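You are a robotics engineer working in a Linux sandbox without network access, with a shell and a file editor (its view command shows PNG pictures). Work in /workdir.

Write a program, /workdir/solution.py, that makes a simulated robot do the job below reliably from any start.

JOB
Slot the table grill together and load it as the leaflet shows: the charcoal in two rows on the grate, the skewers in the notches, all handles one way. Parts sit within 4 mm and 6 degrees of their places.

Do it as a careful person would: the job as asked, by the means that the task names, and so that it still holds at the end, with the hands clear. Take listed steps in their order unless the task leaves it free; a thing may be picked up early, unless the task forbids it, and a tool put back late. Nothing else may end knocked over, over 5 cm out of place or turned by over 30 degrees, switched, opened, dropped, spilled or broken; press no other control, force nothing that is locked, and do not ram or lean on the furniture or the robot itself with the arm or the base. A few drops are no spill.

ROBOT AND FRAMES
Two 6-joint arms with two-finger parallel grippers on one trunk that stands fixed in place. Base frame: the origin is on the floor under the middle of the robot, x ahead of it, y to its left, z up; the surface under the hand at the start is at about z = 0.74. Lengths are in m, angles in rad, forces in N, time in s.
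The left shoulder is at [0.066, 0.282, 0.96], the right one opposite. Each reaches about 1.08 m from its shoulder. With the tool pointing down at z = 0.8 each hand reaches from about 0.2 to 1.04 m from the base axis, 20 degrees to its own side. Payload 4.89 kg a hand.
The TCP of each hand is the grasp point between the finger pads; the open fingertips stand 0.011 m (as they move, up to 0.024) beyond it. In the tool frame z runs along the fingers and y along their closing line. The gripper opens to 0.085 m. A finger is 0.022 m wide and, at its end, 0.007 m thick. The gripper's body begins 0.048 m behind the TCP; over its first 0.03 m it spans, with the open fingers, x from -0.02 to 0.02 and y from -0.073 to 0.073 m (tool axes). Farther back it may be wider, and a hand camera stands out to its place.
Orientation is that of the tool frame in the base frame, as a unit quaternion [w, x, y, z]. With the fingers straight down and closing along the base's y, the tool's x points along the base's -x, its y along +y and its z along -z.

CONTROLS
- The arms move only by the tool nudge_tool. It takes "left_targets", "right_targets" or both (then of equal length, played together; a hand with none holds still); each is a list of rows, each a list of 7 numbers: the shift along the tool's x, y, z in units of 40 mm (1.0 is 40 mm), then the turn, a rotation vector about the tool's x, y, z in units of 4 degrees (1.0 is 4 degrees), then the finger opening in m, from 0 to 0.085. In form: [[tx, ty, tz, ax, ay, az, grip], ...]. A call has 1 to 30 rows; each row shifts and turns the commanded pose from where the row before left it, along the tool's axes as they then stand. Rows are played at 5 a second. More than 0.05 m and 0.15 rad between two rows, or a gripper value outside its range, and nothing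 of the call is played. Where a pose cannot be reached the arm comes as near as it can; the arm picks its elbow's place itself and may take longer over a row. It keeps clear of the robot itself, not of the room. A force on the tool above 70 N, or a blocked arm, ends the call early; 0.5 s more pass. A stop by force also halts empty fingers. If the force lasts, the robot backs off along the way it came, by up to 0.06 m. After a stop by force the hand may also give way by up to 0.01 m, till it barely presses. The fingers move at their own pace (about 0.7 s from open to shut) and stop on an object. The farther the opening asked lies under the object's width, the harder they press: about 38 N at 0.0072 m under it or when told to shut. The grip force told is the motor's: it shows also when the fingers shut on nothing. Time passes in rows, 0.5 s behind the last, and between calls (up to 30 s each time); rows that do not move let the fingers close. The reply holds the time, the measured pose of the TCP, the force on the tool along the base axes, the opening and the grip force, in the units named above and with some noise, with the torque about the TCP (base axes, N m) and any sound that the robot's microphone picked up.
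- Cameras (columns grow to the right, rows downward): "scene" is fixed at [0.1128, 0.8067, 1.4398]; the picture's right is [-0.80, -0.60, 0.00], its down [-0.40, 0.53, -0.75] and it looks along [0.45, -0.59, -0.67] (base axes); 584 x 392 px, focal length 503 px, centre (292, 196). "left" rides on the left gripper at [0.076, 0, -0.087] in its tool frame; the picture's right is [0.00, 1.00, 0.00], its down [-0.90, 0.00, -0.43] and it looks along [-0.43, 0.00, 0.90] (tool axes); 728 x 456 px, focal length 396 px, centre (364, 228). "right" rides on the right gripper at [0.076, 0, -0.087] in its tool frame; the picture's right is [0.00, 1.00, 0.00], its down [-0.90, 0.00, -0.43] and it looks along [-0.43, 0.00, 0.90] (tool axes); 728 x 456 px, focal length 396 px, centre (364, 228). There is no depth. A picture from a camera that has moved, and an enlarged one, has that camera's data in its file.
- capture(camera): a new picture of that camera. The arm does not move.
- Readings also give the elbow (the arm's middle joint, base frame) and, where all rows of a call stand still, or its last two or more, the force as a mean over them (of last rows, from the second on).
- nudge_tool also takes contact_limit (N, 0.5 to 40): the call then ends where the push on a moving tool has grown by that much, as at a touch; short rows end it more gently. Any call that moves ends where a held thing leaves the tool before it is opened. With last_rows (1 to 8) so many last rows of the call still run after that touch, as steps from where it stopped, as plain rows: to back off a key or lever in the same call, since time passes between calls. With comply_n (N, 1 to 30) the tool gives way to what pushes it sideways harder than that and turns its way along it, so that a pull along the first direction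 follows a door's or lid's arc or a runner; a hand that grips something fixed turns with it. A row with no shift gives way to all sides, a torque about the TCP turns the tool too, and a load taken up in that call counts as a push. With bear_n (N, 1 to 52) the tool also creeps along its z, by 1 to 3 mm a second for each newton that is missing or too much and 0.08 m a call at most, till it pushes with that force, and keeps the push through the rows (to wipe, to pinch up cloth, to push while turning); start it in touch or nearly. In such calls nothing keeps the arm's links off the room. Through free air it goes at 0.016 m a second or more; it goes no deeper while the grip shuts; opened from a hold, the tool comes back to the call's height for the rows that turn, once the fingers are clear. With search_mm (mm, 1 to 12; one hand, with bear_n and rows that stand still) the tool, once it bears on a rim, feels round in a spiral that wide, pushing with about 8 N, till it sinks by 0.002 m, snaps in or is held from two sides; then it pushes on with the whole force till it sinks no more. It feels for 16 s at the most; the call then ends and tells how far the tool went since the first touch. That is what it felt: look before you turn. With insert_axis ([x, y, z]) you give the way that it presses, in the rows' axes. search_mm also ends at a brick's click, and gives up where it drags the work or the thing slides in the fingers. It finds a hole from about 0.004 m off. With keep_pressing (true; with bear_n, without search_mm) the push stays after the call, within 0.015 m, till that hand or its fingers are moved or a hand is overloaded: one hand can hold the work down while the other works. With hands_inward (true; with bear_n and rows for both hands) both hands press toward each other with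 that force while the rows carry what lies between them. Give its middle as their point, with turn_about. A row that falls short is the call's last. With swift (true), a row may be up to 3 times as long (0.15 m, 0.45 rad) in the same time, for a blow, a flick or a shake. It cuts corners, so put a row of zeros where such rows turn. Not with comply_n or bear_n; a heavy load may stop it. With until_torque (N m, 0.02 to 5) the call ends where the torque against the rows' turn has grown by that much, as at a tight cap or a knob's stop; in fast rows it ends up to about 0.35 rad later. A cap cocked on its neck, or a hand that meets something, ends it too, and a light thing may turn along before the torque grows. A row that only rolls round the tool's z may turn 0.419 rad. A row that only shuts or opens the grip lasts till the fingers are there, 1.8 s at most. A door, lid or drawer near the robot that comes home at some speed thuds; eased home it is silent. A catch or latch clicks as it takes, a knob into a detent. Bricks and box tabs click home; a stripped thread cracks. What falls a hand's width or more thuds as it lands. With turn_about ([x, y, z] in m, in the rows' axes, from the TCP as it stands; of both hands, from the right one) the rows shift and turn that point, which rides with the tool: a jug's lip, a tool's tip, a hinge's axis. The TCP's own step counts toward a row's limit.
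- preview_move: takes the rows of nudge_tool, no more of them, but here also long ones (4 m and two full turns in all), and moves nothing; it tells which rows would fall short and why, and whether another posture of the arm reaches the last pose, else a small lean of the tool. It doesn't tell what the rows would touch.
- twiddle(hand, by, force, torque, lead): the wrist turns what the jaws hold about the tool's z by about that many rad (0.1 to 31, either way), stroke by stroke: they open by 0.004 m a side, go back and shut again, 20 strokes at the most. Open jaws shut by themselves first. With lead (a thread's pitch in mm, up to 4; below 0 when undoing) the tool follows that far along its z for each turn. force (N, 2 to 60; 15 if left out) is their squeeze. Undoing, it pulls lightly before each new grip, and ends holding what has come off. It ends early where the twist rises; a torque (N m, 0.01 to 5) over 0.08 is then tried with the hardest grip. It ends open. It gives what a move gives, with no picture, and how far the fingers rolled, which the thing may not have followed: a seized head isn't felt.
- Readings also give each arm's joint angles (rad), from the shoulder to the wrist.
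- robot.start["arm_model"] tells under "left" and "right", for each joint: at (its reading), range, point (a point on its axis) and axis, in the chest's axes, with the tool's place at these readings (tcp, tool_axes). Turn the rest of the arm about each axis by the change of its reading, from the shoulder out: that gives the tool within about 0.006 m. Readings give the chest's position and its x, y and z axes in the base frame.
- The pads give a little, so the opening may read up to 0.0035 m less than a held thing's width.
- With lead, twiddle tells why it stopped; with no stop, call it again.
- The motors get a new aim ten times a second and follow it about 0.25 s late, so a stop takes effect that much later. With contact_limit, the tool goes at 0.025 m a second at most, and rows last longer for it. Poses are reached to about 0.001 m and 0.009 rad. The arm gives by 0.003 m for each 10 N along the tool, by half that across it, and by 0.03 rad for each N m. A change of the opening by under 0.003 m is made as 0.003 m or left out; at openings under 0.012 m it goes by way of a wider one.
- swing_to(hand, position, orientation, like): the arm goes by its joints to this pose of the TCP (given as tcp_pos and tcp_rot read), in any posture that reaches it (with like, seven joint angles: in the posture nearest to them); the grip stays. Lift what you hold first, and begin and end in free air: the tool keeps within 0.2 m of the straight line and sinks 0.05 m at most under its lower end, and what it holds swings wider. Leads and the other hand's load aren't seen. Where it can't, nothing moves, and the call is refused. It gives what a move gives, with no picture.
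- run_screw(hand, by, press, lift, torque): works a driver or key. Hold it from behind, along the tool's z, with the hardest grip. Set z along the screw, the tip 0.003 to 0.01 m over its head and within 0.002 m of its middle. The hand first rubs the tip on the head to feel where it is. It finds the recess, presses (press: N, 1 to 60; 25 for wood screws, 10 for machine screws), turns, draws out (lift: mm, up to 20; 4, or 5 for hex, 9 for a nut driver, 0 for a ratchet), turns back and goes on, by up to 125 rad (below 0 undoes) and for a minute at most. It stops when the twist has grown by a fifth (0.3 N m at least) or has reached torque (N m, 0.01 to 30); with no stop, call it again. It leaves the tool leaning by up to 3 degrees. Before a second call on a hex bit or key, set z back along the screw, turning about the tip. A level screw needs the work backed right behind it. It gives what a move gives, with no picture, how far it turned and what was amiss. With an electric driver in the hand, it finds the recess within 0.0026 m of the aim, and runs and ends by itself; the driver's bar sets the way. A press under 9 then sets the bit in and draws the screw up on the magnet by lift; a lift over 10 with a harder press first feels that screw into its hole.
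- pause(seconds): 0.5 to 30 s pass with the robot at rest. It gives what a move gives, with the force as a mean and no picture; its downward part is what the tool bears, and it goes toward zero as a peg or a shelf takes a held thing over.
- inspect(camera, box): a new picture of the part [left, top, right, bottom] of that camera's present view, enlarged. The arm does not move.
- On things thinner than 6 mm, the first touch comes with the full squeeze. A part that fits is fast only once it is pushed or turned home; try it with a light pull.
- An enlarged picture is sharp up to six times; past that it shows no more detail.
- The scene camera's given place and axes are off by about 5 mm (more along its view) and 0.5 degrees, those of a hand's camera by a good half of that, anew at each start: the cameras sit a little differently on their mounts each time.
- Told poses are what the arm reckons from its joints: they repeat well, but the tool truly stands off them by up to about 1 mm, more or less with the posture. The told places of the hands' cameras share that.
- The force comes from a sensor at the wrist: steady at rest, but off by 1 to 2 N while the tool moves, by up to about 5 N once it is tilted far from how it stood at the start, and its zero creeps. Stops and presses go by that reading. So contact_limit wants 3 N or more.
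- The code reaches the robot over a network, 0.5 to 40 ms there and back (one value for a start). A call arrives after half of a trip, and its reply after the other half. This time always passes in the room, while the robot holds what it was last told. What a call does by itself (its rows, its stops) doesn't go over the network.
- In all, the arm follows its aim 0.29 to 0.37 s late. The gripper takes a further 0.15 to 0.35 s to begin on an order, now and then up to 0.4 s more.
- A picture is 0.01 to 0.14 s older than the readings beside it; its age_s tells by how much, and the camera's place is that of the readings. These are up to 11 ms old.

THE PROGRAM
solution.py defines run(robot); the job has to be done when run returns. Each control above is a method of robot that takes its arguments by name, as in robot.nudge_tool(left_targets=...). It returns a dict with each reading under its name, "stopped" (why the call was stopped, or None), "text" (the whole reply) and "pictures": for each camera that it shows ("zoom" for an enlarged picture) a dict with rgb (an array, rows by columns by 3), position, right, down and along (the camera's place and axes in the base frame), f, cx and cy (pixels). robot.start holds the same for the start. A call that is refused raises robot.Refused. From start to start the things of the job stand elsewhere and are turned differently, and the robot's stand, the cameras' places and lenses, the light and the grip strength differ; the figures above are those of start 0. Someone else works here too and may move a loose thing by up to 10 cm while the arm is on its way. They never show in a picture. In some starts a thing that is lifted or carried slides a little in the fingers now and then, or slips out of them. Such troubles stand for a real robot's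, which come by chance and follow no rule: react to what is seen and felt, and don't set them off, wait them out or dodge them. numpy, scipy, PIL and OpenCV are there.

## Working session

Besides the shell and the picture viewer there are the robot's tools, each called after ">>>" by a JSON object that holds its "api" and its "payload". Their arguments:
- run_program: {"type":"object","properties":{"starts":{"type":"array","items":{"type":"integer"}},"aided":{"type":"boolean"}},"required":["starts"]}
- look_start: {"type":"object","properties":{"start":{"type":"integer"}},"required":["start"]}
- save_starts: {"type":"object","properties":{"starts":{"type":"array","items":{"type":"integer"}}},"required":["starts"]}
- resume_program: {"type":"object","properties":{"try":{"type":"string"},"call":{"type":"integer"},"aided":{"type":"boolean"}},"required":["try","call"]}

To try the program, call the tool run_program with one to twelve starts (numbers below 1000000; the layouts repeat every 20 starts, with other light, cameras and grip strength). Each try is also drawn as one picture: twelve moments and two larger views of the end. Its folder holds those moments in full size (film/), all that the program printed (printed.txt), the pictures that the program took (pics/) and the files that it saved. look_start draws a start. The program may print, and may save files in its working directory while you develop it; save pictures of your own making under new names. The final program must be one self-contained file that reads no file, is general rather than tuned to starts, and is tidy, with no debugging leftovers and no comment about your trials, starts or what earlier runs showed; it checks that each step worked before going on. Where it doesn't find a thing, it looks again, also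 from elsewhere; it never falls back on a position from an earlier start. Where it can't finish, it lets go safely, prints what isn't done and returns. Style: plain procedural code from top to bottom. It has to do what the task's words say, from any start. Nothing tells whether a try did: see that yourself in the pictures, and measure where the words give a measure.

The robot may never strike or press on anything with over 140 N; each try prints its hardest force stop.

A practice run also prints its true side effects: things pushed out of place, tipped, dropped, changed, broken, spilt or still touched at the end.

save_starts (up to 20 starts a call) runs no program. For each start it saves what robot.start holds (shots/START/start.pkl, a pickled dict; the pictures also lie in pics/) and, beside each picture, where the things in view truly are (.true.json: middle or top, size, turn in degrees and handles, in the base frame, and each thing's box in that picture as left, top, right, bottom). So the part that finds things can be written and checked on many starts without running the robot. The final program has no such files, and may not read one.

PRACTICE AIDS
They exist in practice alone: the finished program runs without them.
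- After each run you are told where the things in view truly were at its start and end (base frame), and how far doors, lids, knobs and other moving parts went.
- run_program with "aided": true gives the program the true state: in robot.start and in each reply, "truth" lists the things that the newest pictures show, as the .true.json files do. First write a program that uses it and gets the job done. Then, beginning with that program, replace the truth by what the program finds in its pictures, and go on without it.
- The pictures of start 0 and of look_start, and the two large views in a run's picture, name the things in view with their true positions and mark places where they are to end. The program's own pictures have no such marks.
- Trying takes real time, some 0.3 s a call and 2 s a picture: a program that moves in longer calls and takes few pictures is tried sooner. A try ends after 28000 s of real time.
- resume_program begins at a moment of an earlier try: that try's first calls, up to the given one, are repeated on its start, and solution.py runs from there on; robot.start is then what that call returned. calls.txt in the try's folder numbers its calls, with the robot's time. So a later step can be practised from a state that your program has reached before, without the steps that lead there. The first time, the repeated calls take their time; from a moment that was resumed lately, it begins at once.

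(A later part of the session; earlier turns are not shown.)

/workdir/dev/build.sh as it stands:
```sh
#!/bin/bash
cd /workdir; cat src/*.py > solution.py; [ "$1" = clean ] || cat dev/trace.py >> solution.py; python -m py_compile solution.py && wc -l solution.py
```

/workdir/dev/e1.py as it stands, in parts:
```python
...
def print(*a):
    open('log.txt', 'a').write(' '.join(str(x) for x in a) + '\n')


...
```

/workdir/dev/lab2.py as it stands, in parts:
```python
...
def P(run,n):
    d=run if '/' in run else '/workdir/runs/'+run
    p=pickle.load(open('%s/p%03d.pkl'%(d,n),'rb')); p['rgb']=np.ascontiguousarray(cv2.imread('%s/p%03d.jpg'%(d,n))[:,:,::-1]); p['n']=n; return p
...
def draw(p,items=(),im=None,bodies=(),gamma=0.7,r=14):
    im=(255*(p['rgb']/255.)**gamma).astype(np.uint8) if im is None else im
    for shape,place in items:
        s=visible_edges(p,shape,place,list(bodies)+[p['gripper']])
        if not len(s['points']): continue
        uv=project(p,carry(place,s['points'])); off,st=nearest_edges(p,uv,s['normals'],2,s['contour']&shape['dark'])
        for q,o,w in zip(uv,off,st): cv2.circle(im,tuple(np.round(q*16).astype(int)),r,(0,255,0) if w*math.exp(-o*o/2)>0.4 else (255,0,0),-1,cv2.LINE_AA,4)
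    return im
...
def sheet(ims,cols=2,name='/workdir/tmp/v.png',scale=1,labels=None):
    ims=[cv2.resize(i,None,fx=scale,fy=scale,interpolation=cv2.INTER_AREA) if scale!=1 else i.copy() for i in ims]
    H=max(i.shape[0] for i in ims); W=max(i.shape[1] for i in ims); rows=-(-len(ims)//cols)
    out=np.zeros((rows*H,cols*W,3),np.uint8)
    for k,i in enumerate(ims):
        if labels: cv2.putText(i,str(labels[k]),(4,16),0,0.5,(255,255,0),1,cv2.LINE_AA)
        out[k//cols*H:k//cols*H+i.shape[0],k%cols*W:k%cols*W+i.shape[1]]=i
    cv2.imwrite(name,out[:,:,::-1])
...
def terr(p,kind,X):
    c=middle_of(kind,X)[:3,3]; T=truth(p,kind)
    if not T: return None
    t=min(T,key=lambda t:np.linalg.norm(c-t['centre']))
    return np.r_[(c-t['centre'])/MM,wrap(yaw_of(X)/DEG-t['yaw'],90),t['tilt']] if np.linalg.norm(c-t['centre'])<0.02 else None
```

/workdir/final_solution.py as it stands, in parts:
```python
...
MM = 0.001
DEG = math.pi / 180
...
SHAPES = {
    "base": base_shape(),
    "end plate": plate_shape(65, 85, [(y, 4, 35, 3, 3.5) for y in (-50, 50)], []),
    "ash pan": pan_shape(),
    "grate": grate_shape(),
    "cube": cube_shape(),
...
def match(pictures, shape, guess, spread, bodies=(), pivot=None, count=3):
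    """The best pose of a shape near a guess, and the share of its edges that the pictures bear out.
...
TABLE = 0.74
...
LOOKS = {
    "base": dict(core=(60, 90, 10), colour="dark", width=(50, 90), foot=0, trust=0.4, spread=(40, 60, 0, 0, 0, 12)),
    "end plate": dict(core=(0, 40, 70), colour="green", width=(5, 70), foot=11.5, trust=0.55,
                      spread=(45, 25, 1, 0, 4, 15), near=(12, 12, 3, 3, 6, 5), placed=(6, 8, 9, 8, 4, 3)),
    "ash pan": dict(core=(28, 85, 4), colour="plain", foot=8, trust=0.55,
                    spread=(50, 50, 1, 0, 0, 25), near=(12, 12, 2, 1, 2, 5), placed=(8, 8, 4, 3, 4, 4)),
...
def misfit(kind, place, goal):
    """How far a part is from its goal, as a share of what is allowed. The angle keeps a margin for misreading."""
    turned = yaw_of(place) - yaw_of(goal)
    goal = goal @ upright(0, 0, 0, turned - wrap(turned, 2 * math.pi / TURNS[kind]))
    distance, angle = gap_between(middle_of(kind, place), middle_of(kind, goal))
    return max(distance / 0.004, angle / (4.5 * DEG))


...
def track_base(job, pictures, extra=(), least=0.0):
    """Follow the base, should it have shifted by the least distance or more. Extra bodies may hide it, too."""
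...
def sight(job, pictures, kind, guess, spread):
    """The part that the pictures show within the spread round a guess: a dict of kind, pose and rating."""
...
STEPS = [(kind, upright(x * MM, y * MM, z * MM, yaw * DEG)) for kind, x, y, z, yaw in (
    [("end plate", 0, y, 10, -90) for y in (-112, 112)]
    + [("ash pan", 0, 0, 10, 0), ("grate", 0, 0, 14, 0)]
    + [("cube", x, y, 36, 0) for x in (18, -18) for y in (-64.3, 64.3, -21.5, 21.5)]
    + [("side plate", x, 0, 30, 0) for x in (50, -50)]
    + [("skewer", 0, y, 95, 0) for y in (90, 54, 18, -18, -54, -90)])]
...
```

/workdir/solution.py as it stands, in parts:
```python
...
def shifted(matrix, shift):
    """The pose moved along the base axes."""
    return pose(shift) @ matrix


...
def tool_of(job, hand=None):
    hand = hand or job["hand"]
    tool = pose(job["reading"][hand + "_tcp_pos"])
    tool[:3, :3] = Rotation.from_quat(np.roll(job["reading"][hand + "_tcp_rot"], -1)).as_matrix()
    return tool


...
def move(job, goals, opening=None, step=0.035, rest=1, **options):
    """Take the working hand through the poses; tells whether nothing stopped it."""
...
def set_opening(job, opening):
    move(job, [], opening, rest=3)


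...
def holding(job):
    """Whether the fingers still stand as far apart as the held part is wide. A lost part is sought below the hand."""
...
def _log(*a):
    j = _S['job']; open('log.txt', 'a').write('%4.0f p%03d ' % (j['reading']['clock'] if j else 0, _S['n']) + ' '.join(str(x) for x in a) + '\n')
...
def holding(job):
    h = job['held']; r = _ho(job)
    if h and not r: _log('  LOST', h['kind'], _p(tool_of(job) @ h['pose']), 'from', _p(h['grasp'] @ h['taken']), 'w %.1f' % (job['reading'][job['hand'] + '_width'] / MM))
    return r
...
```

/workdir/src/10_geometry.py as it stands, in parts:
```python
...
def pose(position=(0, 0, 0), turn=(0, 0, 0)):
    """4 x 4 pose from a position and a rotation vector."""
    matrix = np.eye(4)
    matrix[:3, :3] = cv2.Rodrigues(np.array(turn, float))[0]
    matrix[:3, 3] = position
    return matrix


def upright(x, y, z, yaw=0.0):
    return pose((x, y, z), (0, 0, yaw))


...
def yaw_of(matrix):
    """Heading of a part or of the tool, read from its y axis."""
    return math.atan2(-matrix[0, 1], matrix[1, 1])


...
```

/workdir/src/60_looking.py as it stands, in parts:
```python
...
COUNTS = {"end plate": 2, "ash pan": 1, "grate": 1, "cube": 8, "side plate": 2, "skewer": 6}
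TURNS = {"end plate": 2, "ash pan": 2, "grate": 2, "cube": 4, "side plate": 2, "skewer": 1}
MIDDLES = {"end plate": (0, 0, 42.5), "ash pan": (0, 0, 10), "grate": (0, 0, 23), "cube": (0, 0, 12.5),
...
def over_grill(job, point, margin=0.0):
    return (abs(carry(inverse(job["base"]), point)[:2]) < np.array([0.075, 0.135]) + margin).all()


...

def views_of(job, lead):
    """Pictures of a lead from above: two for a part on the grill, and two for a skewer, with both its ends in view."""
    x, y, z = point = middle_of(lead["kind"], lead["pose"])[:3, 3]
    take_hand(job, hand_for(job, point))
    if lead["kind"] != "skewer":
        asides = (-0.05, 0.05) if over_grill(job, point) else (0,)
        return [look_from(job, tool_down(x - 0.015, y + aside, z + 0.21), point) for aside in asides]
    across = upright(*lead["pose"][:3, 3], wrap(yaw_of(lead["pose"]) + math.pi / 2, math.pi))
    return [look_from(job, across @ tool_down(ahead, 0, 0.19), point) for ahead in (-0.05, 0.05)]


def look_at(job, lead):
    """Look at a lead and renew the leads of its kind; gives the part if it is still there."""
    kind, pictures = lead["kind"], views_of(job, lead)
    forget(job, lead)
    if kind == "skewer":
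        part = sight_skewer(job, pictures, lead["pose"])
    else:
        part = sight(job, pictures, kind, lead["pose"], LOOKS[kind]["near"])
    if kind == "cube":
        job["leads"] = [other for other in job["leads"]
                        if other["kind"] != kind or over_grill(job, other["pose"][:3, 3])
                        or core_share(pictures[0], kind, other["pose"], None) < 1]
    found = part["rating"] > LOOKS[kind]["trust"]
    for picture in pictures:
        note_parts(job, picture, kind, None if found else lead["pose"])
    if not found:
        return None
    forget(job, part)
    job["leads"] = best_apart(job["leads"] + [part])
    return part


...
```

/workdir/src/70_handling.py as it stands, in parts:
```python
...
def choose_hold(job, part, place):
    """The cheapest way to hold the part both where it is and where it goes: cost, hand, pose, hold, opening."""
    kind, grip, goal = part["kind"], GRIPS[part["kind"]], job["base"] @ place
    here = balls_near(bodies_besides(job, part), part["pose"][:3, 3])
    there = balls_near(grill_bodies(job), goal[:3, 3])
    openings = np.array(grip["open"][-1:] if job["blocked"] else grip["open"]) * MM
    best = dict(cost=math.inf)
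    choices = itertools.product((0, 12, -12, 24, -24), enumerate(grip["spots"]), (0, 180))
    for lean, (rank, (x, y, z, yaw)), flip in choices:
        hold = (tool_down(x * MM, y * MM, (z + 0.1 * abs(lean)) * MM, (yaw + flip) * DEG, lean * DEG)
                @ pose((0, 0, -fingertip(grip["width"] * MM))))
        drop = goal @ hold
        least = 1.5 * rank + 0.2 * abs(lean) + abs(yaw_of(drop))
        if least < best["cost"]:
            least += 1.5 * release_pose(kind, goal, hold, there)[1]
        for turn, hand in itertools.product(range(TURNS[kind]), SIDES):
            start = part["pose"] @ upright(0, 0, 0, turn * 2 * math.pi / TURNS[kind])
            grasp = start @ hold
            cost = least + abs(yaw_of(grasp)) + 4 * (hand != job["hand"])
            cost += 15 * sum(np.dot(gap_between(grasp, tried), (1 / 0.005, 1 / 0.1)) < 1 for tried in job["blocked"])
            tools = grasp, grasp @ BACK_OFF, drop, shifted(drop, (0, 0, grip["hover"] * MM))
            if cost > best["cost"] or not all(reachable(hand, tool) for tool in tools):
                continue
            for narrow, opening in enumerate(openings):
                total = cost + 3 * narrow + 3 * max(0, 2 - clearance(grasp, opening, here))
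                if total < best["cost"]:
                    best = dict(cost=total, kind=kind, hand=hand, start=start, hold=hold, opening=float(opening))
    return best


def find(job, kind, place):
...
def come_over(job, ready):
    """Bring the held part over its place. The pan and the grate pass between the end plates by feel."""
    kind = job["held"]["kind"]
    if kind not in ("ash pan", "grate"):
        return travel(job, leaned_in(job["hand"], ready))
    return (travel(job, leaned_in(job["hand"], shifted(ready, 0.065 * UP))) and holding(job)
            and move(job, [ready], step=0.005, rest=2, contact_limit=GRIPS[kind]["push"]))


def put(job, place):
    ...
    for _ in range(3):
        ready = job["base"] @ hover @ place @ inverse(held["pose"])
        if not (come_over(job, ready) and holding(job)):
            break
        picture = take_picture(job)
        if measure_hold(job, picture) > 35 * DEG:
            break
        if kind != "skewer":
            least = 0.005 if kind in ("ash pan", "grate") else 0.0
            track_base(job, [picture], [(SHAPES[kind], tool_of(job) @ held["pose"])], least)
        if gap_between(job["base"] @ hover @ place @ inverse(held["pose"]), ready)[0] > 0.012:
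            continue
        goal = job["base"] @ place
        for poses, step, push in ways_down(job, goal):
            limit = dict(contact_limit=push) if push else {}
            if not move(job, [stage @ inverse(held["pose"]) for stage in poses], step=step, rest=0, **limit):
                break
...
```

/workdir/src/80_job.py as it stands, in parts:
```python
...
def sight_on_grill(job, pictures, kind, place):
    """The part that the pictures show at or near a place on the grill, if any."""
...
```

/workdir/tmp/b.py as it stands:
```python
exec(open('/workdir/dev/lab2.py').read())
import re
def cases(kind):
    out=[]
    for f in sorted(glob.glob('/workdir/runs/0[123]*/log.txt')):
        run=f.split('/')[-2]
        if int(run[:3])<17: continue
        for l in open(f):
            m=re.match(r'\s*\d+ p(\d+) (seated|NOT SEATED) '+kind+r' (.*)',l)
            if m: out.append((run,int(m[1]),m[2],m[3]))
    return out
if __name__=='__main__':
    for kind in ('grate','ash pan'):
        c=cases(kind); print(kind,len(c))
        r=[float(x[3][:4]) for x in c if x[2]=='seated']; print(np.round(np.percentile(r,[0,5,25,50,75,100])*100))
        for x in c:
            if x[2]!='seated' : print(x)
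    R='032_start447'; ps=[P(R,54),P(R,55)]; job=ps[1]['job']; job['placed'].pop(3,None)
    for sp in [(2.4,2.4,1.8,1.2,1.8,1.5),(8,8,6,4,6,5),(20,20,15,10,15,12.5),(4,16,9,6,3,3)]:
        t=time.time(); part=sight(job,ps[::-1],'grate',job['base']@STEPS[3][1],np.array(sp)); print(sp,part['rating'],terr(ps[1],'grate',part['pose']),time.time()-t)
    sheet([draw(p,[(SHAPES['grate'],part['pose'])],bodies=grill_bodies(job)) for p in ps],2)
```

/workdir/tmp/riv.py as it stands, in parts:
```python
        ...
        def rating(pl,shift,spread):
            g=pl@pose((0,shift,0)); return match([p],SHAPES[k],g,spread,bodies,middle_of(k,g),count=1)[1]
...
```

View /workdir/tmp/v.png

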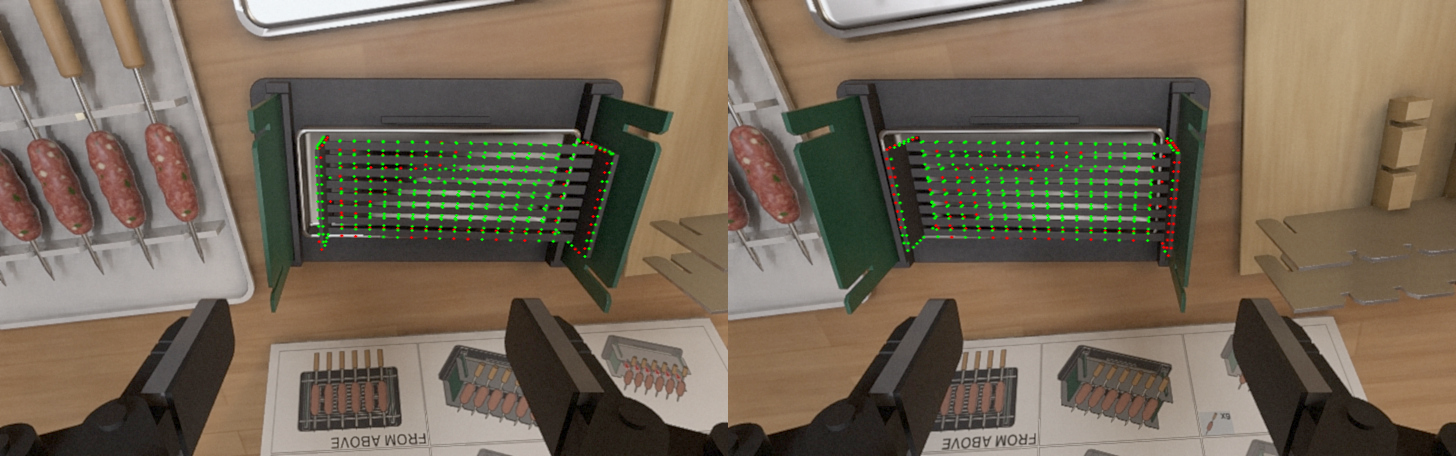

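```bash
cd /workdir && cat > tmp/c.py <<'E'
__name__='x'
exec(open('/workdir/tmp/b.py').read())
res=[]
for kind,num in (('grate',3),):
  for run,n,tag,rest in cases(kind):
    if 'nothing' in rest: continue
    try: ps=[P(run,n-1),P(run,n)]
    except Exception as e: continue
    job=ps[1]['job']
    if not isinstance(job['placed'],dict): continue
    job['placed'].pop(num,None); track_base(job,ps,[(SHAPES[kind],job['base']@STEPS[num][1])])
    o=[]
    for sc in (0.3,1,2.5):
        part=sight(job,ps[::-1],kind,job['base']@STEPS[num][1],np.array(LOOKS[kind]['placed'])*sc)
        o+=[part['rating'],misfit(kind,part['pose'],job['base']@STEPS[num][1])]
    res.append(o)
    if max(o[1::2])>0.7: print(run,n,' '.join('%.2f'%v for v in o),flush=True)
res=np.array(res); print(len(res)); print(np.round(np.percentile(res[:,2]-res[:,0],[0,5,50,95,100])*100),np.round(np.percentile(res[:,4]-res[:,0],[0,5,50,95,100])*100))
E
timeout 560 python tmp/c.py
```

```text
018_start202 46 0.67 0.24 0.68 0.87 0.66 1.01
019_start229 47 0.55 0.82 0.55 0.81 0.55 0.86
019_start229 52 0.57 0.68 0.57 0.66 0.57 0.71
021_start293 46 0.77 0.32 0.77 0.41 0.78 0.96
022_start311 45 0.74 0.49 0.74 0.51 0.74 0.92
022_start312 46 0.60 0.31 0.58 0.71 0.60 0.33
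032_start447 55 0.61 0.61 0.63 2.22 0.66 2.35
66
[-2. -0.  0.  0.  2.] [-1. -0.  0.  0.  5.]
```

```bash
cd /workdir && cat src/10_geometry.py && cat > tmp/d.py <<'E'
exec(open('/workdir/dev/lab2.py').read())
def sight_askew(job, pictures, kind, guess):
    half = LOOKS[kind]["core"][0] * 1.4 * MM
    level = upright(*guess[:2, 3], TABLE + LOOKS[kind]["foot"] * MM, yaw_of(guess))
    guesses = [level @ pose((0, 0, 0.008 + half * abs(math.sin(roll))), (0, roll, 0)) for roll in np.array([0, 18, -18, 36, -36]) * DEG]
    parts=[sight(job, pictures, kind, place, (35, 40, 10, 7, 10, 12)) for place in guesses]
    print(['%.2f'%p['rating'] for p in parts])
    rough = max(parts, key=lambda part: part["rating"])
    return sight(job, pictures, kind, rough["pose"], (5, 5, 5, 3, 5, 2))
R='032_start445'; ims=[]
for ns,g in (([41],(698,384)),([45],(665,380)),([78],(664,381)),([41,45],(698,384)),([37],(698,384))):
    ps=[P(R,n) for n in ns]; job=ps[0]['job']; job['leads']=[l for l in job['leads'] if l['kind']!='ash pan']
    t=time.time(); part=sight_askew(job,ps,'ash pan',upright(g[0]*MM,g[1]*MM,0.748,0)); X=part['pose']
    print(ns,part['rating'],terr(ps[0],'ash pan',X),math.acos(X[2,2])/DEG,time.time()-t)
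    ims.append(draw(ps[0],[(SHAPES['ash pan'],X)]))
sheet(ims[:4],2)
E
python tmp/d.py
```

```text
# ---------------------------------------------------------------- poses

def pose(position=(0, 0, 0), turn=(0, 0, 0)):
    """4 x 4 pose from a position and a rotation vector."""
    matrix = np.eye(4)
    matrix[:3, :3] = cv2.Rodrigues(np.array(turn, float))[0]
    matrix[:3, 3] = position
    return matrix


def upright(x, y, z, yaw=0.0):
    return pose((x, y, z), (0, 0, yaw))


def inverse(matrix):
    return np.linalg.inv(matrix)


def carry(matrix, points):
    return np.asarray(points, float) @ matrix[:3, :3].T + matrix[:3, 3]


def shifted(matrix, shift):
    """The pose moved along the base axes."""
    return pose(shift) @ matrix


def turn_of(matrix):
    return Rotation.from_matrix(matrix[:3, :3]).as_rotvec()


def yaw_of(matrix):
    """Heading of a part or of the tool, read from its y axis."""
    return math.atan2(-matrix[0, 1], matrix[1, 1])


def wrap(angle, period=2 * math.pi):
    return (angle + period / 2) % period - period / 2


def unit(vectors):
    vectors = np.asarray(vectors, float)
    return vectors / (np.linalg.norm(vectors, axis=-1, keepdims=True) + 1e-12)


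def gap_between(first, second):
    """Distance and angle between two poses."""
    step = inverse(first) @ second
    return np.linalg.norm(step[:3, 3]), np.linalg.norm(turn_of(step))


def tool_down(x, y, z, yaw=0.0, lean=0.0):
    """Tool pose with the fingers down; a lean tips them toward the heading."""
    return upright(x, y, z, yaw) @ pose(turn=(0, math.pi - lean, 0))
['0.53', '0.60', '0.49', '0.37', '0.45']
[41] 0.7546567300155171 [-0.6  1.7  0.3  0.4 33. ] 34.32996271571228 0.989976167678833
['0.50', '0.54', '0.36', '0.74', '0.32']
[45] 0.7614678671050741 [-0.6  0.8 -0.6  0.3 33. ] 33.728710128309466 0.6399049758911133
['0.43', '0.61', '0.38', '0.68', '0.34']
[78] 0.7524582744515514 [-0.7  1.  -0.5  0.4 33. ] 33.729810788822206 0.8907375335693359
['0.57', '0.58', '0.51', '0.25', '0.36']
[41, 45] 0.7847050295570179 [-0.5  0.8 -0.6  0.2 33. ] 33.65260220525673 1.0977628231048584
['0.88', '0.70', '0.53', '0.59', '0.53']
[37] 0.8979250173307841 [-0.5  0.3  0.2  0.2  0. ] 0.5830577107081283 0.7418303489685059
```

```bash
cd /workdir && cat dev/ed.py; python - <<'E'
import re
p='/workdir/src/60_looking.py'; s=open(p).read()
s=s.replace('''def views_of(job, lead):''','''def sight_fallen(job, pictures, kind, guess, rating):
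    """A pan or grate that lies well off a guess or leans on something, if that beats a doubtful rating."""
    best, bar = None, max(rating + 0.03, LOOKS[kind]["trust"] + 0.12)
    if kind in TRAYS and rating < 0.78:
        level = upright(*guess[:2, 3], TABLE + 0.016, yaw_of(guess))
        for roll in (0, 18, -18, 36, -36):
            place = level @ pose((0, 0, 0.7 * abs(roll) * MM), (0, roll * DEG, 0))
            for spread in ((35, 40, 10, 7, 10, 12), (8, 12, 6, 4, 9, 3)):
                part = sight(job, pictures, kind, place, spread)
                place = part["pose"]
            if part["rating"] > bar:
                best, bar = part, part["rating"]
    return best


def views_of(job, lead):''')
s=s.replace('''        part = sight(job, pictures, kind, lead["pose"], LOOKS[kind]["near"])
''','''        part = sight(job, pictures, kind, lead["pose"], LOOKS[kind]["near"])
        part = sight_fallen(job, pictures, kind, lead["pose"], part["rating"]) or part
''')
s=s.replace('''TURNS = {''','''TRAYS = ("ash pan", "grate")
TURNS = {''',1)
open(p,'w').write(s)
p='/workdir/src/70_handling.py'; s=open(p).read()
s=s.replace('if kind not in ("ash pan", "grate"):','if kind not in TRAYS:').replace('if kind in ("ash pan", "grate") else','if kind in TRAYS else')
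s=s.replace('''            cost = least + abs(yaw_of(grasp)) + 4 * (hand != job["hand"])
''','''            cost = least + abs(yaw_of(grasp)) + 4 * (hand != job["hand"]) + 200 * max(0, (start + hold - grasp)[2, 3])
''')
open(p,'w').write(s)
p='/workdir/src/80_job.py'; s=open(p).read()
s=s.replace('''            break
    return best
''','''            break
    return sight_fallen(job, pictures, kind, job["base"] @ place, best["rating"] if best else 0) or best
''')
open(p,'w').write(s)
E
diff -r snap/031 src
cat > tmp/c.py <<'E'
__name__='x'
exec(open('/workdir/tmp/b.py').read())
kind=sys.argv[1]; num={'grate':3,'ash pan':2}[kind]
cnt=0
for run,n,tag,rest in cases(kind):
    try: ps=[P(run,n-1),P(run,n)]
    except Exception as e: continue
    job=ps[1]['job']
    if not isinstance(job['placed'],dict): continue
    job['placed'].pop(num,None); track_base(job,ps,[(SHAPES[kind],job['base']@STEPS[num][1])])
    t=time.time(); part=sight_on_grill(job,ps[::-1],*STEPS[num]); cnt+=1
    if part is None: print(run,n,tag,rest[:30],'-> None',flush=True); continue
    m=misfit(kind,part['pose'],job['base']@STEPS[num][1])
    if m>0.7 or tag!='seated': print(run,n,tag,rest[:30],'-> %.2f %.2f'%(part['rating'],m),terr(ps[1],kind,part['pose']),'%.1f s'%(time.time()-t),flush=True)
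print(cnt)
E
(timeout 570 python tmp/c.py grate > tmp/c1.txt 2>&1 &) ; timeout 570 python tmp/c.py 'ash pan' > tmp/c2.txt 2>&1; cat tmp/c1.txt tmp/c2.txt
```

```text
def sub(f,a,b):
    f='/workdir/src/'+f if not f.startswith('/') else f
    s=open(f).read(); assert s.count(a)==1,(f,s.count(a),a[:60]); open(f,'w').write(s.replace(a,b))
def between(f,a,b,new):
    f='/workdir/src/'+f if not f.startswith('/') else f
    s=open(f).read(); i=s.index(a); j=s.index(b,i+1) if b else len(s); open(f,'w').write(s[:i]+new+s[j:])
diff -r snap/031/60_looking.py src/60_looking.py
5a6
> TRAYS = ("ash pan", "grate")
180a182,196
> def sight_fallen(job, pictures, kind, guess, rating):
>     """A pan or grate that lies well off a guess or leans on something, if that beats a doubtful rating."""
>     best, bar = None, max(rating + 0.03, LOOKS[kind]["trust"] + 0.12)
>     if kind in TRAYS and rating < 0.78:
>         level = upright(*guess[:2, 3], TABLE + 0.016, yaw_of(guess))
>         for roll in (0, 18, -18, 36, -36):
>             place = level @ pose((0, 0, 0.7 * abs(roll) * MM), (0, roll * DEG, 0))
>             for spread in ((35, 40, 10, 7, 10, 12), (8, 12, 6, 4, 9, 3)):
>                 part = sight(job, pictures, kind, place, spread)
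>                 place = part["pose"]
>             if part["rating"] > bar:
>                 best, bar = part, part["rating"]
>     return best
> 
> 
199a216
>         part = sight_fallen(job, pictures, kind, lead["pose"], part["rating"]) or part
diff -r snap/031/70_handling.py src/70_handling.py
69c69
<             cost = least + abs(yaw_of(grasp)) + 4 * (hand != job["hand"])
---
>             cost = least + abs(yaw_of(grasp)) + 4 * (hand != job["hand"]) + 200 * max(0, (start + hold - grasp)[2, 3])
225c225
<     if kind not in ("ash pan", "grate"):
---
>     if kind not in TRAYS:
248c248
<             least = 0.005 if kind in ("ash pan", "grate") else 0.0
---
>             least = 0.005 if kind in TRAYS else 0.0
diff -r snap/031/80_job.py src/80_job.py
27c27
<     return best
---
>     return sight_fallen(job, pictures, kind, job["base"] @ place, best["rating"] if best else 0) or best
018_start208 41 seated 0.78 [-1.  -1.5  0.8] [-0.4  1 -> 0.80 1.06 [-2.1  0.6  3.7 -0.1  0. ] 1.9 s
019_start240 40 NOT SEATED nothing there -> None
030_start416 43 NOT SEATED nothing there -> None
032_start441 40 NOT SEATED nothing there -> None
032_start445 80 NOT SEATED nothing there -> None
032_start447 40 NOT SEATED nothing there -> None
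032_start450 40 NOT SEATED nothing there -> None
71
```

```bash
cd /workdir && sleep 120; cat tmp/c1.txt; grep -h "look.* grate" runs/0[1-3]*/log.txt | awk '{print $6}' | sort | uniq -c | tr '\n' ' '; echo; grep -h "look.* ash pan" runs/0[1-3]*/log.txt | awk '{print $7}' | sort | uniq -c | tr '\n' ' '
```

```text
019_start229 47 NOT SEATED 0.55 [-2.4  2.2 -0.4] [ 0.3 -0 -> 0.55 0.82 [ 0.2 -0.1 -0.4  0.8  0. ] 6.5 s
032_start441 54 NOT SEATED nothing there -> None
032_start447 50 NOT SEATED nothing there -> None
032_start447 55 seated 0.61 [0.9 1.7 1.1] [ 1.1 -1.7  -> 0.67 3.09 [-0.1  0.2 -0.4 -0.6  4. ] 4.8 s
032_start450 50 NOT SEATED nothing there -> None
69
      1 0.56       1 0.59       1 0.61       2 0.65       1 0.66       2 0.70       4 0.73       4 0.74       2 0.75       3 0.76       8 0.77       6 0.78       4 0.79       4 0.80       5 0.81       8 0.82      14 0.83       7 0.84      14 0.85       5 0.86       8 0.87       4 0.88       3 0.89       3 0.90       1 0.91       1 0.92       1 MISSING 
      1 0.57       1 0.77       1 0.79       1 0.81       7 0.82       4 0.83      18 0.84      18 0.85      23 0.86      17 0.87      17 0.88       7 0.89       2 0.90      10 MISSING 
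```

```bash
cd /workdir && sed -i 's/if kind in TRAYS and rating < 0.78:/if kind in TRAYS and rating < 0.73:/' src/60_looking.py && cat > tmp/e.py <<'E'
exec(open('/workdir/dev/lab2.py').read())
import re
kind=sys.argv[1]
rng=np.random.default_rng(0); out=[]
for f in sorted(glob.glob('/workdir/runs/0[23][012]*/log.txt'))[::3]:
    run=f.split('/')[-2]
    L=[(int(m[1]),m[2],float(m[3]),float(m[4])) for l in open(f) for m in [re.match(r'\s*\d+ p(\d+)\s+look \w+ (grate|cube|side plate|skewer) [\d.]+ \[(\S+) (\S+)',l)] if m]
    for what in ('grate','cube','side plate','skewer'):
        c=[x for x in L if x[1]==what]
        if not c or what==kind: continue
        n,_,x,y=c[0]; p=P(run,n); job=p['job']
        if not isinstance(job['placed'],dict): continue
        job['placed']={k:v for k,v in job['placed'].items() if v[0]!=kind}
        g=upright(x*MM+rng.uniform(-.06,.06),y*MM+rng.uniform(-.03,.03),0.748,0)
        if over_grill(job,g[:3,3],0.05): continue
        LOOKS[kind]['trust']=0.1
        part=sight_fallen(job,[p],kind,g,0); r=part['rating'] if part else 0; out.append(r)
        if r>0.5: print(run,n,what,'%.2f'%r,part['pose'][:3,3]/MM,math.acos(part['pose'][2,2])/DEG,flush=True)
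print(kind,len(out),np.round(np.percentile(out,[50,90,100])*100))
E
(timeout 570 python tmp/e.py grate > tmp/c1.txt 2>&1 &) ; timeout 570 python tmp/e.py 'ash pan' > tmp/c2.txt 2>&1; sleep 30; cat tmp/c1.txt tmp/c2.txt
```

```text
grate 35 [0. 0. 0.]
020_start262 47 cube 0.57 [480.  136.1 777.6] 3.481147763908136
021_start290 47 cube 0.61 [482.6 -29.1 779.5] 4.95983840696927
022_start305 47 cube 0.51 [584.7  85.7 772.3] 8.705100122047813
022_start309 47 cube 0.53 [439.5 -15.1 779.2] 10.637212012241438
030_start416 116 side plate 0.50 [702.6 285.3 777. ] 39.760065888022446
ash pan 48 [37. 50. 61.]
```

```bash
cd /workdir && cat > dev/inject4.py <<'E'

# ---- DEV: the first pan and grate are dropped beside their places; stop after the grate
del STEPS[4:]
_pk4, _once = pick, set()
def pick(job, part, place):
    r = _pk4(job, part, place); k = part['kind']
    if r and k in TRAYS and k not in _once:
        _once.add(k); g = np.random.default_rng(int(job['reading']['clock'] * 10))
        d = np.array([g.uniform(15, 50) * (g.choice([-1, 1]) if k == 'ash pan' else 1), g.uniform(-30, 30), -g.uniform(60, 110)])
        move(job, [shifted(tool_of(job), d * MM)]); set_opening(job, 0.085); _log('  INJECT', k, d)
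        set_opening(job, 0.0); holding(job); set_opening(job, 0.03)
        return False
    return r
E
dev/build.sh && cat dev/inject4.py >> solution.py && mkdir -p snap/033 && cp src/*.py snap/033/
```

```text
1403 solution.py
```

>>> {"api": "run_program", "payload": {"starts": [445,461,462,463,464,467], "aided": true}}

```text
start 445: the program ran to its end; ended at 328 s after 168 calls; force stops 0; side effects: none; picture: runs/033_start445/film.png
truly, at the start (base frame, m): grill base middle [0.765, 0.086, 0.753], turned -88.0 degrees; green end plate middle [0.798, 0.385, 0.794], turned -90.0 degrees; notched side plate middle [0.866, 0.385, 0.789], turned -90.0 degrees; green end plate middle [0.764, 0.385, 0.794], turned -90.0 degrees; notched side plate middle [0.832, 0.385, 0.789], turned -90.0 degrees; ash pan middle [0.697, 0.385, 0.758], turned -90.0 degrees; fire grate middle [0.594, 0.385, 0.771], turned -90.0 degrees; charcoal cube middle [0.569, -0.012, 0.756], turned 37.0 degrees; charcoal cube middle [0.576, 0.108, 0.756], turned -89.0 degrees; charcoal cube middle [0.575, 0.052, 0.756], turned -93.0 degrees; charcoal cube middle [0.525, 0.111, 0.752], turned -46.0 degrees; charcoal cube middle [0.527, 0.216, 0.752], turned 93.0 degrees; charcoal cube middle [0.626, 0.108, 0.756], turned -94.0 degrees; charcoal cube middle [0.625, 0.052, 0.756], turned -87.0 degrees; charcoal cube middle [0.625, -0.004, 0.756], turned -91.0 degrees; beef skewer middle [0.725, -0.115, 0.76], turned -93.0 degrees
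truly, at the end (base frame, m): grill base middle [0.765, 0.086, 0.753], turned -88.0 degrees; green end plate middle [0.769, -0.026, 0.793], turned 2.0 degrees; notched side plate middle [0.866, 0.385, 0.789], turned -90.0 degrees; green end plate middle [0.76, 0.198, 0.793], turned 2.0 degrees; notched side plate middle [0.832, 0.385, 0.789], turned -90.0 degrees; ash pan middle [0.764, 0.086, 0.76], turned 92.0 degrees; fire grate middle [0.764, 0.086, 0.777], turned 92.0 degrees; charcoal cube middle [0.569, -0.012, 0.756], turned 37.0 degrees; charcoal cube middle [0.576, 0.108, 0.756], turned -89.0 degrees; charcoal cube middle [0.575, 0.052, 0.756], turned -93.0 degrees; charcoal cube middle [0.525, 0.111, 0.752], turned -46.0 degrees; charcoal cube middle [0.527, 0.216, 0.752], turned 93.0 degrees; charcoal cube middle [0.626, 0.108, 0.756], turned -94.0 degrees; charcoal cube middle [0.625, 0.052, 0.756], turned -87.0 degrees; charcoal cube middle [0.625, -0.004, 0.756], turned -91.0 degrees; beef skewer middle [0.725, -0.115, 0.76], turned -93.0 degrees
The grill is put together and loaded.

start 461: the program ran to its end; ended at 353 s after 178 calls; force stops 0; side effects: none; picture: runs/033_start461/film.png
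truly, at the start (base frame, m): grill base middle [0.609, -0.013, 0.753], turned -92.0 degrees; green end plate middle [0.648, 0.285, 0.794], turned -90.0 degrees; notched side plate middle [0.716, 0.285, 0.789], turned -90.0 degrees; green end plate middle [0.614, 0.285, 0.794], turned -90.0 degrees; notched side plate middle [0.682, 0.285, 0.789], turned -90.0 degrees; ash pan middle [0.547, 0.285, 0.758], turned -90.0 degrees; fire grate middle [0.444, 0.285, 0.771], turned -90.0 degrees; charcoal cube middle [0.373, -0.024, 0.752], turned -37.0 degrees; charcoal cube middle [0.424, 0.008, 0.756], turned -88.0 degrees; charcoal cube middle [0.424, -0.048, 0.756], turned -92.0 degrees; charcoal cube middle [0.422, 0.08, 0.756], turned -163.0 degrees; charcoal cube middle [0.474, 0.008, 0.756], turned -93.0 degrees; charcoal cube middle [0.474, -0.048, 0.756], turned -86.0 degrees; charcoal cube middle [0.474, -0.104, 0.756], turned -90.0 degrees; beef skewer middle [0.566, -0.215, 0.76], turned -90.0 degrees; beef skewer middle [0.566, -0.259, 0.76], turned -90.0 degrees
truly, at the end (base frame, m): grill base middle [0.609, -0.013, 0.753], turned -92.0 degrees; green end plate middle [0.605, -0.125, 0.793], turned -2.0 degrees; notched side plate middle [0.716, 0.285, 0.789], turned -90.0 degrees; green end plate middle [0.612, 0.099, 0.793], turned -2.0 degrees; notched side plate middle [0.682, 0.285, 0.789], turned -90.0 degrees; ash pan middle [0.609, -0.014, 0.76], turned 88.0 degrees; fire grate middle [0.61, -0.012, 0.777], turned -92.0 degrees; charcoal cube middle [0.373, -0.024, 0.752], turned -37.0 degrees; charcoal cube middle [0.424, 0.008, 0.756], turned -88.0 degrees; charcoal cube middle [0.424, -0.048, 0.756], turned -92.0 degrees; charcoal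 cube middle [0.389, -0.232, 0.752], turned 149.0 degrees; charcoal cube middle [0.422, 0.08, 0.756], turned -163.0 degrees; charcoal cube middle [0.474, 0.008, 0.756], turned -93.0 degrees; charcoal cube middle [0.474, -0.048, 0.756], turned -86.0 degrees; charcoal cube middle [0.474, -0.104, 0.756], turned -90.0 degrees; beef skewer middle [0.566, -0.215, 0.76], turned -90.0 degrees
The grill is put together and loaded.

start 462: the program ran to its end; ended at 328 s after 167 calls; force stops 0; side effects: none; picture: runs/033_start462/film.png
truly, at the start (base frame, m): grill base middle [0.659, 0.13, 0.753], turned -90.0 degrees; green end plate middle [0.698, 0.435, 0.794], turned -90.0 degrees; notched side plate middle [0.766, 0.435, 0.789], turned -90.0 degrees; green end plate middle [0.664, 0.435, 0.794], turned -90.0 degrees; notched side plate middle [0.732, 0.435, 0.789], turned -90.0 degrees; ash pan middle [0.597, 0.435, 0.758], turned -90.0 degrees; fire grate middle [0.494, 0.435, 0.771], turned -90.0 degrees; charcoal cube middle [0.559, 0.265, 0.752], turned 94.0 degrees; charcoal cube middle [0.474, 0.158, 0.756], turned -88.0 degrees; charcoal cube middle [0.474, 0.102, 0.756], turned -92.0 degrees; charcoal cube middle [0.427, -0.016, 0.752], turned 94.0 degrees; charcoal cube middle [0.771, 0.091, 0.752], turned -21.0 degrees; charcoal cube middle [0.524, 0.158, 0.756], turned -93.0 degrees; charcoal cube middle [0.524, 0.102, 0.756], turned -86.0 degrees; charcoal cube middle [0.425, 0.242, 0.752], turned 1.0 degrees; beef skewer middle [0.619, -0.07, 0.76], turned -89.0 degrees
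truly, at the end (base frame, m): grill base middle [0.659, 0.13, 0.753], turned -90.0 degrees; green end plate middle [0.658, 0.243, 0.793], turned 0.0 degrees; notched side plate middle [0.766, 0.435, 0.789], turned -90.0 degrees; green end plate middle [0.658, 0.02, 0.793], turned 0.0 degrees; notched side plate middle [0.732, 0.435, 0.789], turned -90.0 degrees; ash pan middle [0.659, 0.131, 0.76], turned 90.0 degrees; fire grate middle [0.66, 0.13, 0.777], turned -90.0 degrees; charcoal cube middle [0.559, 0.265, 0.752], turned 94.0 degrees; charcoal cube middle [0.474, 0.158, 0.756], turned -88.0 degrees; charcoal cube middle [0.474, 0.102, 0.756], turned -92.0 degrees; charcoal cube middle [0.427, -0.016, 0.752], turned 94.0 degrees; charcoal cube middle [0.771, 0.091, 0.752], turned -21.0 degrees; charcoal cube middle [0.524, 0.158, 0.756], turned -93.0 degrees; charcoal cube middle [0.524, 0.102, 0.756], turned -86.0 degrees; charcoal cube middle [0.425, 0.242, 0.752], turned 1.0 degrees; beef skewer middle [0.619, -0.07, 0.76], turned -89.0 degrees
The grill is put together and loaded.

start 463: the program ran to its end; ended at 325 s after 167 calls; force stops 0; side effects: none; picture: runs/033_start463/film.png
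truly, at the start (base frame, m): grill base middle [0.611, -0.016, 0.753], turned -85.0 degrees; green end plate middle [0.645, 0.289, 0.794], turned -88.0 degrees; notched side plate middle [0.713, 0.292, 0.789], turned -88.0 degrees; green end plate middle [0.611, 0.288, 0.794], turned -88.0 degrees; notched side plate middle [0.679, 0.291, 0.789], turned -88.0 degrees; ash pan middle [0.544, 0.286, 0.758], turned -88.0 degrees; fire grate middle [0.428, 0.327, 0.771], turned 94.0 degrees; charcoal cube middle [0.439, 0.117, 0.752], turned 2.0 degrees; charcoal cube middle [0.427, 0.006, 0.756], turned -89.0 degrees; charcoal cube middle [0.426, -0.05, 0.756], turned -93.0 degrees; charcoal cube middle [0.425, -0.106, 0.756], turned -86.0 degrees; charcoal cube middle [0.478, 0.062, 0.756], turned -90.0 degrees; charcoal cube middle [0.477, 0.006, 0.756], turned -94.0 degrees; charcoal cube middle [0.476, -0.05, 0.756], turned -87.0 degrees; charcoal cube middle [0.389, -0.179, 0.752], turned 88.0 degrees; beef skewer middle [0.565, -0.215, 0.76], turned -90.0 degrees
truly, at the end (base frame, m): grill base middle [0.611, -0.016, 0.753], turned -85.0 degrees; green end plate middle [0.601, 0.095, 0.793], turned 5.0 degrees; notched side plate middle [0.713, 0.292, 0.789], turned -88.0 degrees; green end plate middle [0.619, -0.128, 0.793], turned 5.0 degrees; notched side plate middle [0.679, 0.291, 0.789], turned -88.0 degrees; ash pan middle [0.611, -0.016, 0.76], turned 94.0 degrees; fire grate middle [0.612, -0.017, 0.777], turned 94.0 degrees; charcoal cube middle [0.439, 0.117, 0.752], turned 2.0 degrees; charcoal cube middle [0.427, 0.006, 0.756], turned -89.0 degrees; charcoal cube middle [0.426, -0.05, 0.756], turned -93.0 degrees; charcoal cube middle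 [0.425, -0.106, 0.756], turned -86.0 degrees; charcoal cube middle [0.478, 0.062, 0.756], turned -90.0 degrees; charcoal cube middle [0.477, 0.006, 0.756], turned -94.0 degrees; charcoal cube middle [0.476, -0.05, 0.756], turned -87.0 degrees; charcoal cube middle [0.389, -0.179, 0.752], turned 88.0 degrees; beef skewer middle [0.565, -0.215, 0.76], turned -90.0 degrees
The grill is put together and loaded.

start 464: the program ran to its end; ended at 334 s after 168 calls; force stops 0; side effects: none; picture: runs/033_start464/film.png
truly, at the start (base frame, m): grill base middle [0.603, -0.029, 0.753], turned -91.0 degrees; green end plate middle [0.643, 0.285, 0.794], turned -88.0 degrees; notched side plate middle [0.711, 0.287, 0.789], turned -88.0 degrees; green end plate middle [0.609, 0.283, 0.794], turned -88.0 degrees; notched side plate middle [0.677, 0.286, 0.789], turned -88.0 degrees; ash pan middle [0.542, 0.281, 0.758], turned -88.0 degrees; fire grate middle [0.439, 0.278, 0.771], turned -88.0 degrees; charcoal cube middle [0.735, 0.02, 0.752], turned 140.0 degrees; charcoal cube middle [0.42, 0.013, 0.756], turned -90.0 degrees; charcoal cube middle [0.418, -0.043, 0.756], turned -94.0 degrees; charcoal cube middle [0.456, -0.158, 0.752], turned 100.0 degrees; charcoal cube middle [0.473, 0.067, 0.756], turned -91.0 degrees; charcoal cube middle [0.47, 0.011, 0.756], turned -95.0 degrees; charcoal cube middle [0.468, -0.045, 0.756], turned -88.0 degrees; charcoal cube middle [0.383, -0.296, 0.752], turned -68.0 degrees; beef skewer middle [0.565, -0.215, 0.76], turned -90.0 degrees
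truly, at the end (base frame, m): grill base middle [0.603, -0.029, 0.753], turned -91.0 degrees; green end plate middle [0.603, 0.083, 0.793], turned -1.0 degrees; notched side plate middle [0.711, 0.287, 0.789], turned -88.0 degrees; green end plate middle [0.6, -0.141, 0.793], turned -1.0 degrees; notched side plate middle [0.677, 0.286, 0.789], turned -88.0 degrees; ash pan middle [0.602, -0.028, 0.76], turned 89.0 degrees; fire grate middle [0.603, -0.029, 0.777], turned 89.0 degrees; charcoal cube middle [0.735, 0.02, 0.752], turned 140.0 degrees; charcoal cube middle [0.42, 0.013, 0.756], turned -90.0 degrees; charcoal cube middle [0.418, -0.043, 0.756], turned -94.0 degrees; charcoal cube middle [0.456, -0.158, 0.752], turned 100.0 degrees; charcoal cube middle [0.473, 0.067, 0.756], turned -91.0 degrees; charcoal cube middle [0.47, 0.011, 0.756], turned -95.0 degrees; charcoal cube middle [0.468, -0.045, 0.756], turned -88.0 degrees; charcoal cube middle [0.383, -0.296, 0.752], turned -68.0 degrees; beef skewer middle [0.565, -0.215, 0.76], turned -90.0 degrees
The grill is put together and loaded.

start 467: the program ran to its end; ended at 328 s after 167 calls; force stops 0; side effects: none; picture: runs/033_start467/film.png
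truly, at the start (base frame, m): grill base middle [0.722, -0.021, 0.753], turned -98.0 degrees; green end plate middle [0.748, 0.285, 0.794], turned -90.0 degrees; notched side plate middle [0.816, 0.285, 0.789], turned -90.0 degrees; green end plate middle [0.714, 0.285, 0.794], turned -90.0 degrees; notched side plate middle [0.782, 0.285, 0.789], turned -90.0 degrees; ash pan middle [0.647, 0.285, 0.758], turned -90.0 degrees; fire grate middle [0.544, 0.285, 0.771], turned -90.0 degrees; charcoal cube middle [0.488, -0.259, 0.752], turned -71.0 degrees; charcoal cube middle [0.524, 0.008, 0.756], turned -88.0 degrees; charcoal cube middle [0.524, -0.048, 0.756], turned -92.0 degrees; charcoal cube middle [0.571, 0.076, 0.756], turned 84.0 degrees; charcoal cube middle [0.567, -0.09, 0.756], turned 115.0 degrees; charcoal cube middle [0.574, 0.008, 0.756], turned -93.0 degrees; charcoal cube middle [0.574, -0.048, 0.756], turned -86.0 degrees; charcoal cube middle [0.478, -0.019, 0.752], turned 161.0 degrees; beef skewer middle [0.666, -0.215, 0.76], turned -90.0 degrees
truly, at the end (base frame, m): grill base middle [0.722, -0.021, 0.753], turned -98.0 degrees; green end plate middle [0.736, 0.088, 0.793], turned -8.0 degrees; notched side plate middle [0.816, 0.285, 0.789], turned -90.0 degrees; green end plate middle [0.707, -0.132, 0.793], turned -8.0 degrees; notched side plate middle [0.782, 0.285, 0.789], turned -90.0 degrees; ash pan middle [0.723, -0.021, 0.76], turned 83.0 degrees; fire grate middle [0.723, -0.021, 0.777], turned -97.0 degrees; charcoal cube middle [0.488, -0.259, 0.752], turned -71.0 degrees; charcoal cube middle [0.524, 0.008, 0.756], turned -88.0 degrees; charcoal cube middle [0.524, -0.048, 0.756], turned -92.0 degrees; charcoal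 cube middle [0.571, 0.076, 0.756], turned 84.0 degrees; charcoal cube middle [0.567, -0.09, 0.756], turned 115.0 degrees; charcoal cube middle [0.574, 0.008, 0.756], turned -93.0 degrees; charcoal cube middle [0.574, -0.048, 0.756], turned -86.0 degrees; charcoal cube middle [0.478, -0.019, 0.752], turned 161.0 degrees; beef skewer middle [0.666, -0.215, 0.76], turned -90.0 degrees
The grill is put together and loaded.
```

```bash
cd /workdir && for s in 445 461 462 463 464 467; do echo "== $s"; grep -E "INJECT|look.*(pan|grate)|stop|seated (ash|grate)|NOT|SEARCH|TRAVEL|FAILED|TEXT" runs/033_start$s/log.txt | cut -c1-130; done
```

```text
== 445
 181 p037   look left ash pan 0.86 [697 386 748.1 y-0.0 t1.9] err [0.5 0.7 0.1] ty-0.0 tt0
 198 p038       TEXT ['heard: thud']
 200 p038   INJECT ash pan [-20.1  -2.1 -71.8]
 209 p039   look left ash pan 0.83 [674 383 747.7 y-0.5 t0.3] err [ 0.   0.6 -0.3] ty0.5 tt0
 248 p043 seated ash pan 0.80 [-1.5  0.6  1.1] [ 0.3 -0.6  0.1] err [-0.7  1.2  1.1] ty0.2 tt0
 252 p044   look left grate 0.91 [594 386 747.5 y-0.0 t0.4] err [ 0.1  0.7 -0.5] ty-0.0 tt0
 269 p045       TEXT ['heard: thud']
 271 p045   INJECT grate [ 45.2  11.4 -84.5]
 280 p046   look left grate 0.91 [639 397 747.3 y178.9 t0.3] err [-0.3  0.4 -0.7] ty-0.1 tt0
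 320 p050 seated grate 0.68 [-0.4  1.  -0.4] [-0.  -0.   0.1] err [ 0.5  1.3 -0.4] ty0.1 tt0
== 461
 182 p037   look left ash pan 0.86 [547 285 747.0 y0.1 t0.5] err [ 0.1  0.  -1. ] ty0.1 tt0
 199 p038       TEXT ['heard: thud']
 201 p038   INJECT ash pan [ 30.2  -3.4 -81.5]
 210 p039   look left ash pan 0.85 [579 282 760.5 y-179.3 t18.7] err [ 0.2 -0.4 -1. ] ty0.7 tt19
 250 p043 seated ash pan 0.87 [-0.3 -1.  -0.7] [0.2 0.5 0.1] err [ 0.2  0.6 -0.7] ty0.3 tt0
 254 p044   look left grate 0.83 [444 285 747.1 y0.3 t0.7] err [ 0.   0.2 -0.9] ty0.3 tt0
 274 p045   INJECT grate [  44.3   -6.9 -102.7]
 284 p046   look left grate 0.85 [489 277 746.9 y-179.3 t0.5] err [ 0.1  0.2 -1.1] ty-0.3 tt0
 298 p047       stop: row 4 (left hand): the held thing left the tool;  [488.6 277.5 906.6] [-0.2  0.3 -0.3] lim None
 303 p047   pick FAILED left cost 10.6 [489 277 774.4 y-89.3 t0.5] hold [-0 -0 27.5 y90.0 t0.0] open 85 w 85.3 
 307 p048   look left grate 0.86 [486 278 747.0 y179.5 t0.6] err [ 0.3 -0.2 -1. ] ty0.5 tt0
 344 p052 seated grate 0.63 [ 0.4  0.5 -0.4] [0.2 0.1 0.1] err [-0.3 -0.1 -0.4] ty0.2 tt0
== 462
 183 p037   look left ash pan 0.88 [598 435 747.0 y0.1 t0.2] err [ 0.7 -0.2 -1. ] ty0.1 tt0
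 203 p038   INJECT ash pan [ 34.8  20.4 -88.6]
 211 p039   look left ash pan 0.87 [625 454 759.6 y0.9 t17.7] err [ 0.2  0.1 -0.9] ty-0.1 tt18
 251 p043 seated ash pan 0.86 [ 0.1  0.5 -0.5] [0.  0.2 0.2] err [ 0.3 -0.6 -0.5] ty0.4 tt0
 255 p044   look left grate 0.78 [495 435 747.3 y0.1 t0.3] err [ 0.7  0.  -0.7] ty0.1 tt0
 272 p045       TEXT ['heard: thud']
 274 p045   INJECT grate [ 21.7  21.1 -85.4]
 284 p046   look left grate 0.78 [517 456 747.1 y1.4 t0.5] err [ 1.2  0.3 -0.9] ty0.4 tt0
 320 p050 seated grate 0.62 [ 0.6  0.4 -0.3] [-0.1  0.  -0.5] err [-0.1  0.4 -0.3] ty-0.3 tt0
== 463
 182 p037   look left ash pan 0.87 [546 286 746.7 y1.8 t0.2] err [ 1.5 -0.4 -1.3] ty-0.2 tt0
 200 p038   INJECT ash pan [ 36.7  24.8 -84.1]
 209 p039   look left ash pan 0.87 [570 310 759.3 y-3.8 t17.6] err [ 1.5  0.1 -1.2] ty0.2 tt17
 248 p043 seated ash pan 0.87 [-0.1  0.8 -0.7] [-0.2  0.3 -0.5] err [ 0.9 -0.1 -0.7] ty-0.1 tt0
 252 p044   look left grate 0.77 [430 327 747.1 y3.9 t0.3] err [ 1.9  0.4 -0.9] ty-0.1 tt0
 272 p045   INJECT grate [ 43.4  26.9 -64.7]
 280 p046   look left grate 0.74 [474 354 743.3 y2.3 t1.8] err [ 1.2  0.4 -0.7] ty0.3 tt2
 316 p050 seated grate 0.58 [ 1.1 -0.6 -0.6] [-0.3  0.3 -0.3] err [ 1.1 -0.3 -0.6] ty0.1 tt0
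== 464
 184 p037   look left ash pan 0.81 [542 281 747.3 y1.8 t0.3] err [-0.1  0.2 -0.7] ty-0.2 tt0
 201 p038       TEXT ['heard: thud']
 203 p038   INJECT ash pan [-20.4 -25.3 -85.4]
 211 p039   look left ash pan 0.84 [524 256 747.0 y-178.4 t0.3] err [ 0.5 -0.4 -1. ] ty-0.4 tt0
 251 p043 seated ash pan 0.84 [-0.8  0.7 -0.9] [-0.   0.3 -0. ] err [-0.2 -0.3 -0.9] ty0.1 tt0
 255 p044   look left grate 0.85 [440 278 747.1 y1.8 t0.3] err [ 0.4 -0.4 -0.9] ty-0.2 tt0
 273 p045       TEXT ['heard: thud']
 274 p045   INJECT grate [  44.3   -6.9 -102.7]
 284 p046   look left grate 0.87 [483 270 747.2 y-179.0 t0.4] err [ 0.1 -0.4 -0.8] ty0.0 tt0
 325 p050 seated grate 0.72 [ 0.6 -0.2 -0.7] [-0.1 -0.3 -0. ] err [ 0.2 -0.5 -0.7] ty0.1 tt0
== 467
 183 p037   look left ash pan 0.89 [648 284 746.8 y-0.1 t0.2] err [ 1.  -0.6 -1.2] ty-0.1 tt0
 199 p038       TEXT ['heard: thud']
 201 p038   INJECT ash pan [-15.4   0.2 -72.9]
 210 p039   look left ash pan 0.86 [636 284 746.9 y-180.0 t1.0] err [ 0.9 -0.8 -1.1] ty0.0 tt0
 249 p043 seated ash pan 0.88 [ 0.9 -0.2 -0.6] [-0.   0.2  0.4] err [ 0.6 -0.5 -0.6] ty-0.1 tt0
 252 p044   look left grate 0.82 [545 285 747.1 y-0.1 t0.5] err [ 0.8  0.  -0.9] ty-0.1 tt0
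 270 p045       TEXT ['heard: thud']
 272 p045   INJECT grate [ 27.5   7.3 -72.8]
 281 p046   look left grate 0.82 [573 292 746.8 y-0.0 t0.5] err [ 0.6  0.1 -1.2] ty-0.0 tt0
 318 p050 seated grate 0.62 [ 0.6  0.  -0.3] [ 0.2 -0.3  0.2] err [ 0.3 -0.6 -0.3] ty-0.4 tt0
```

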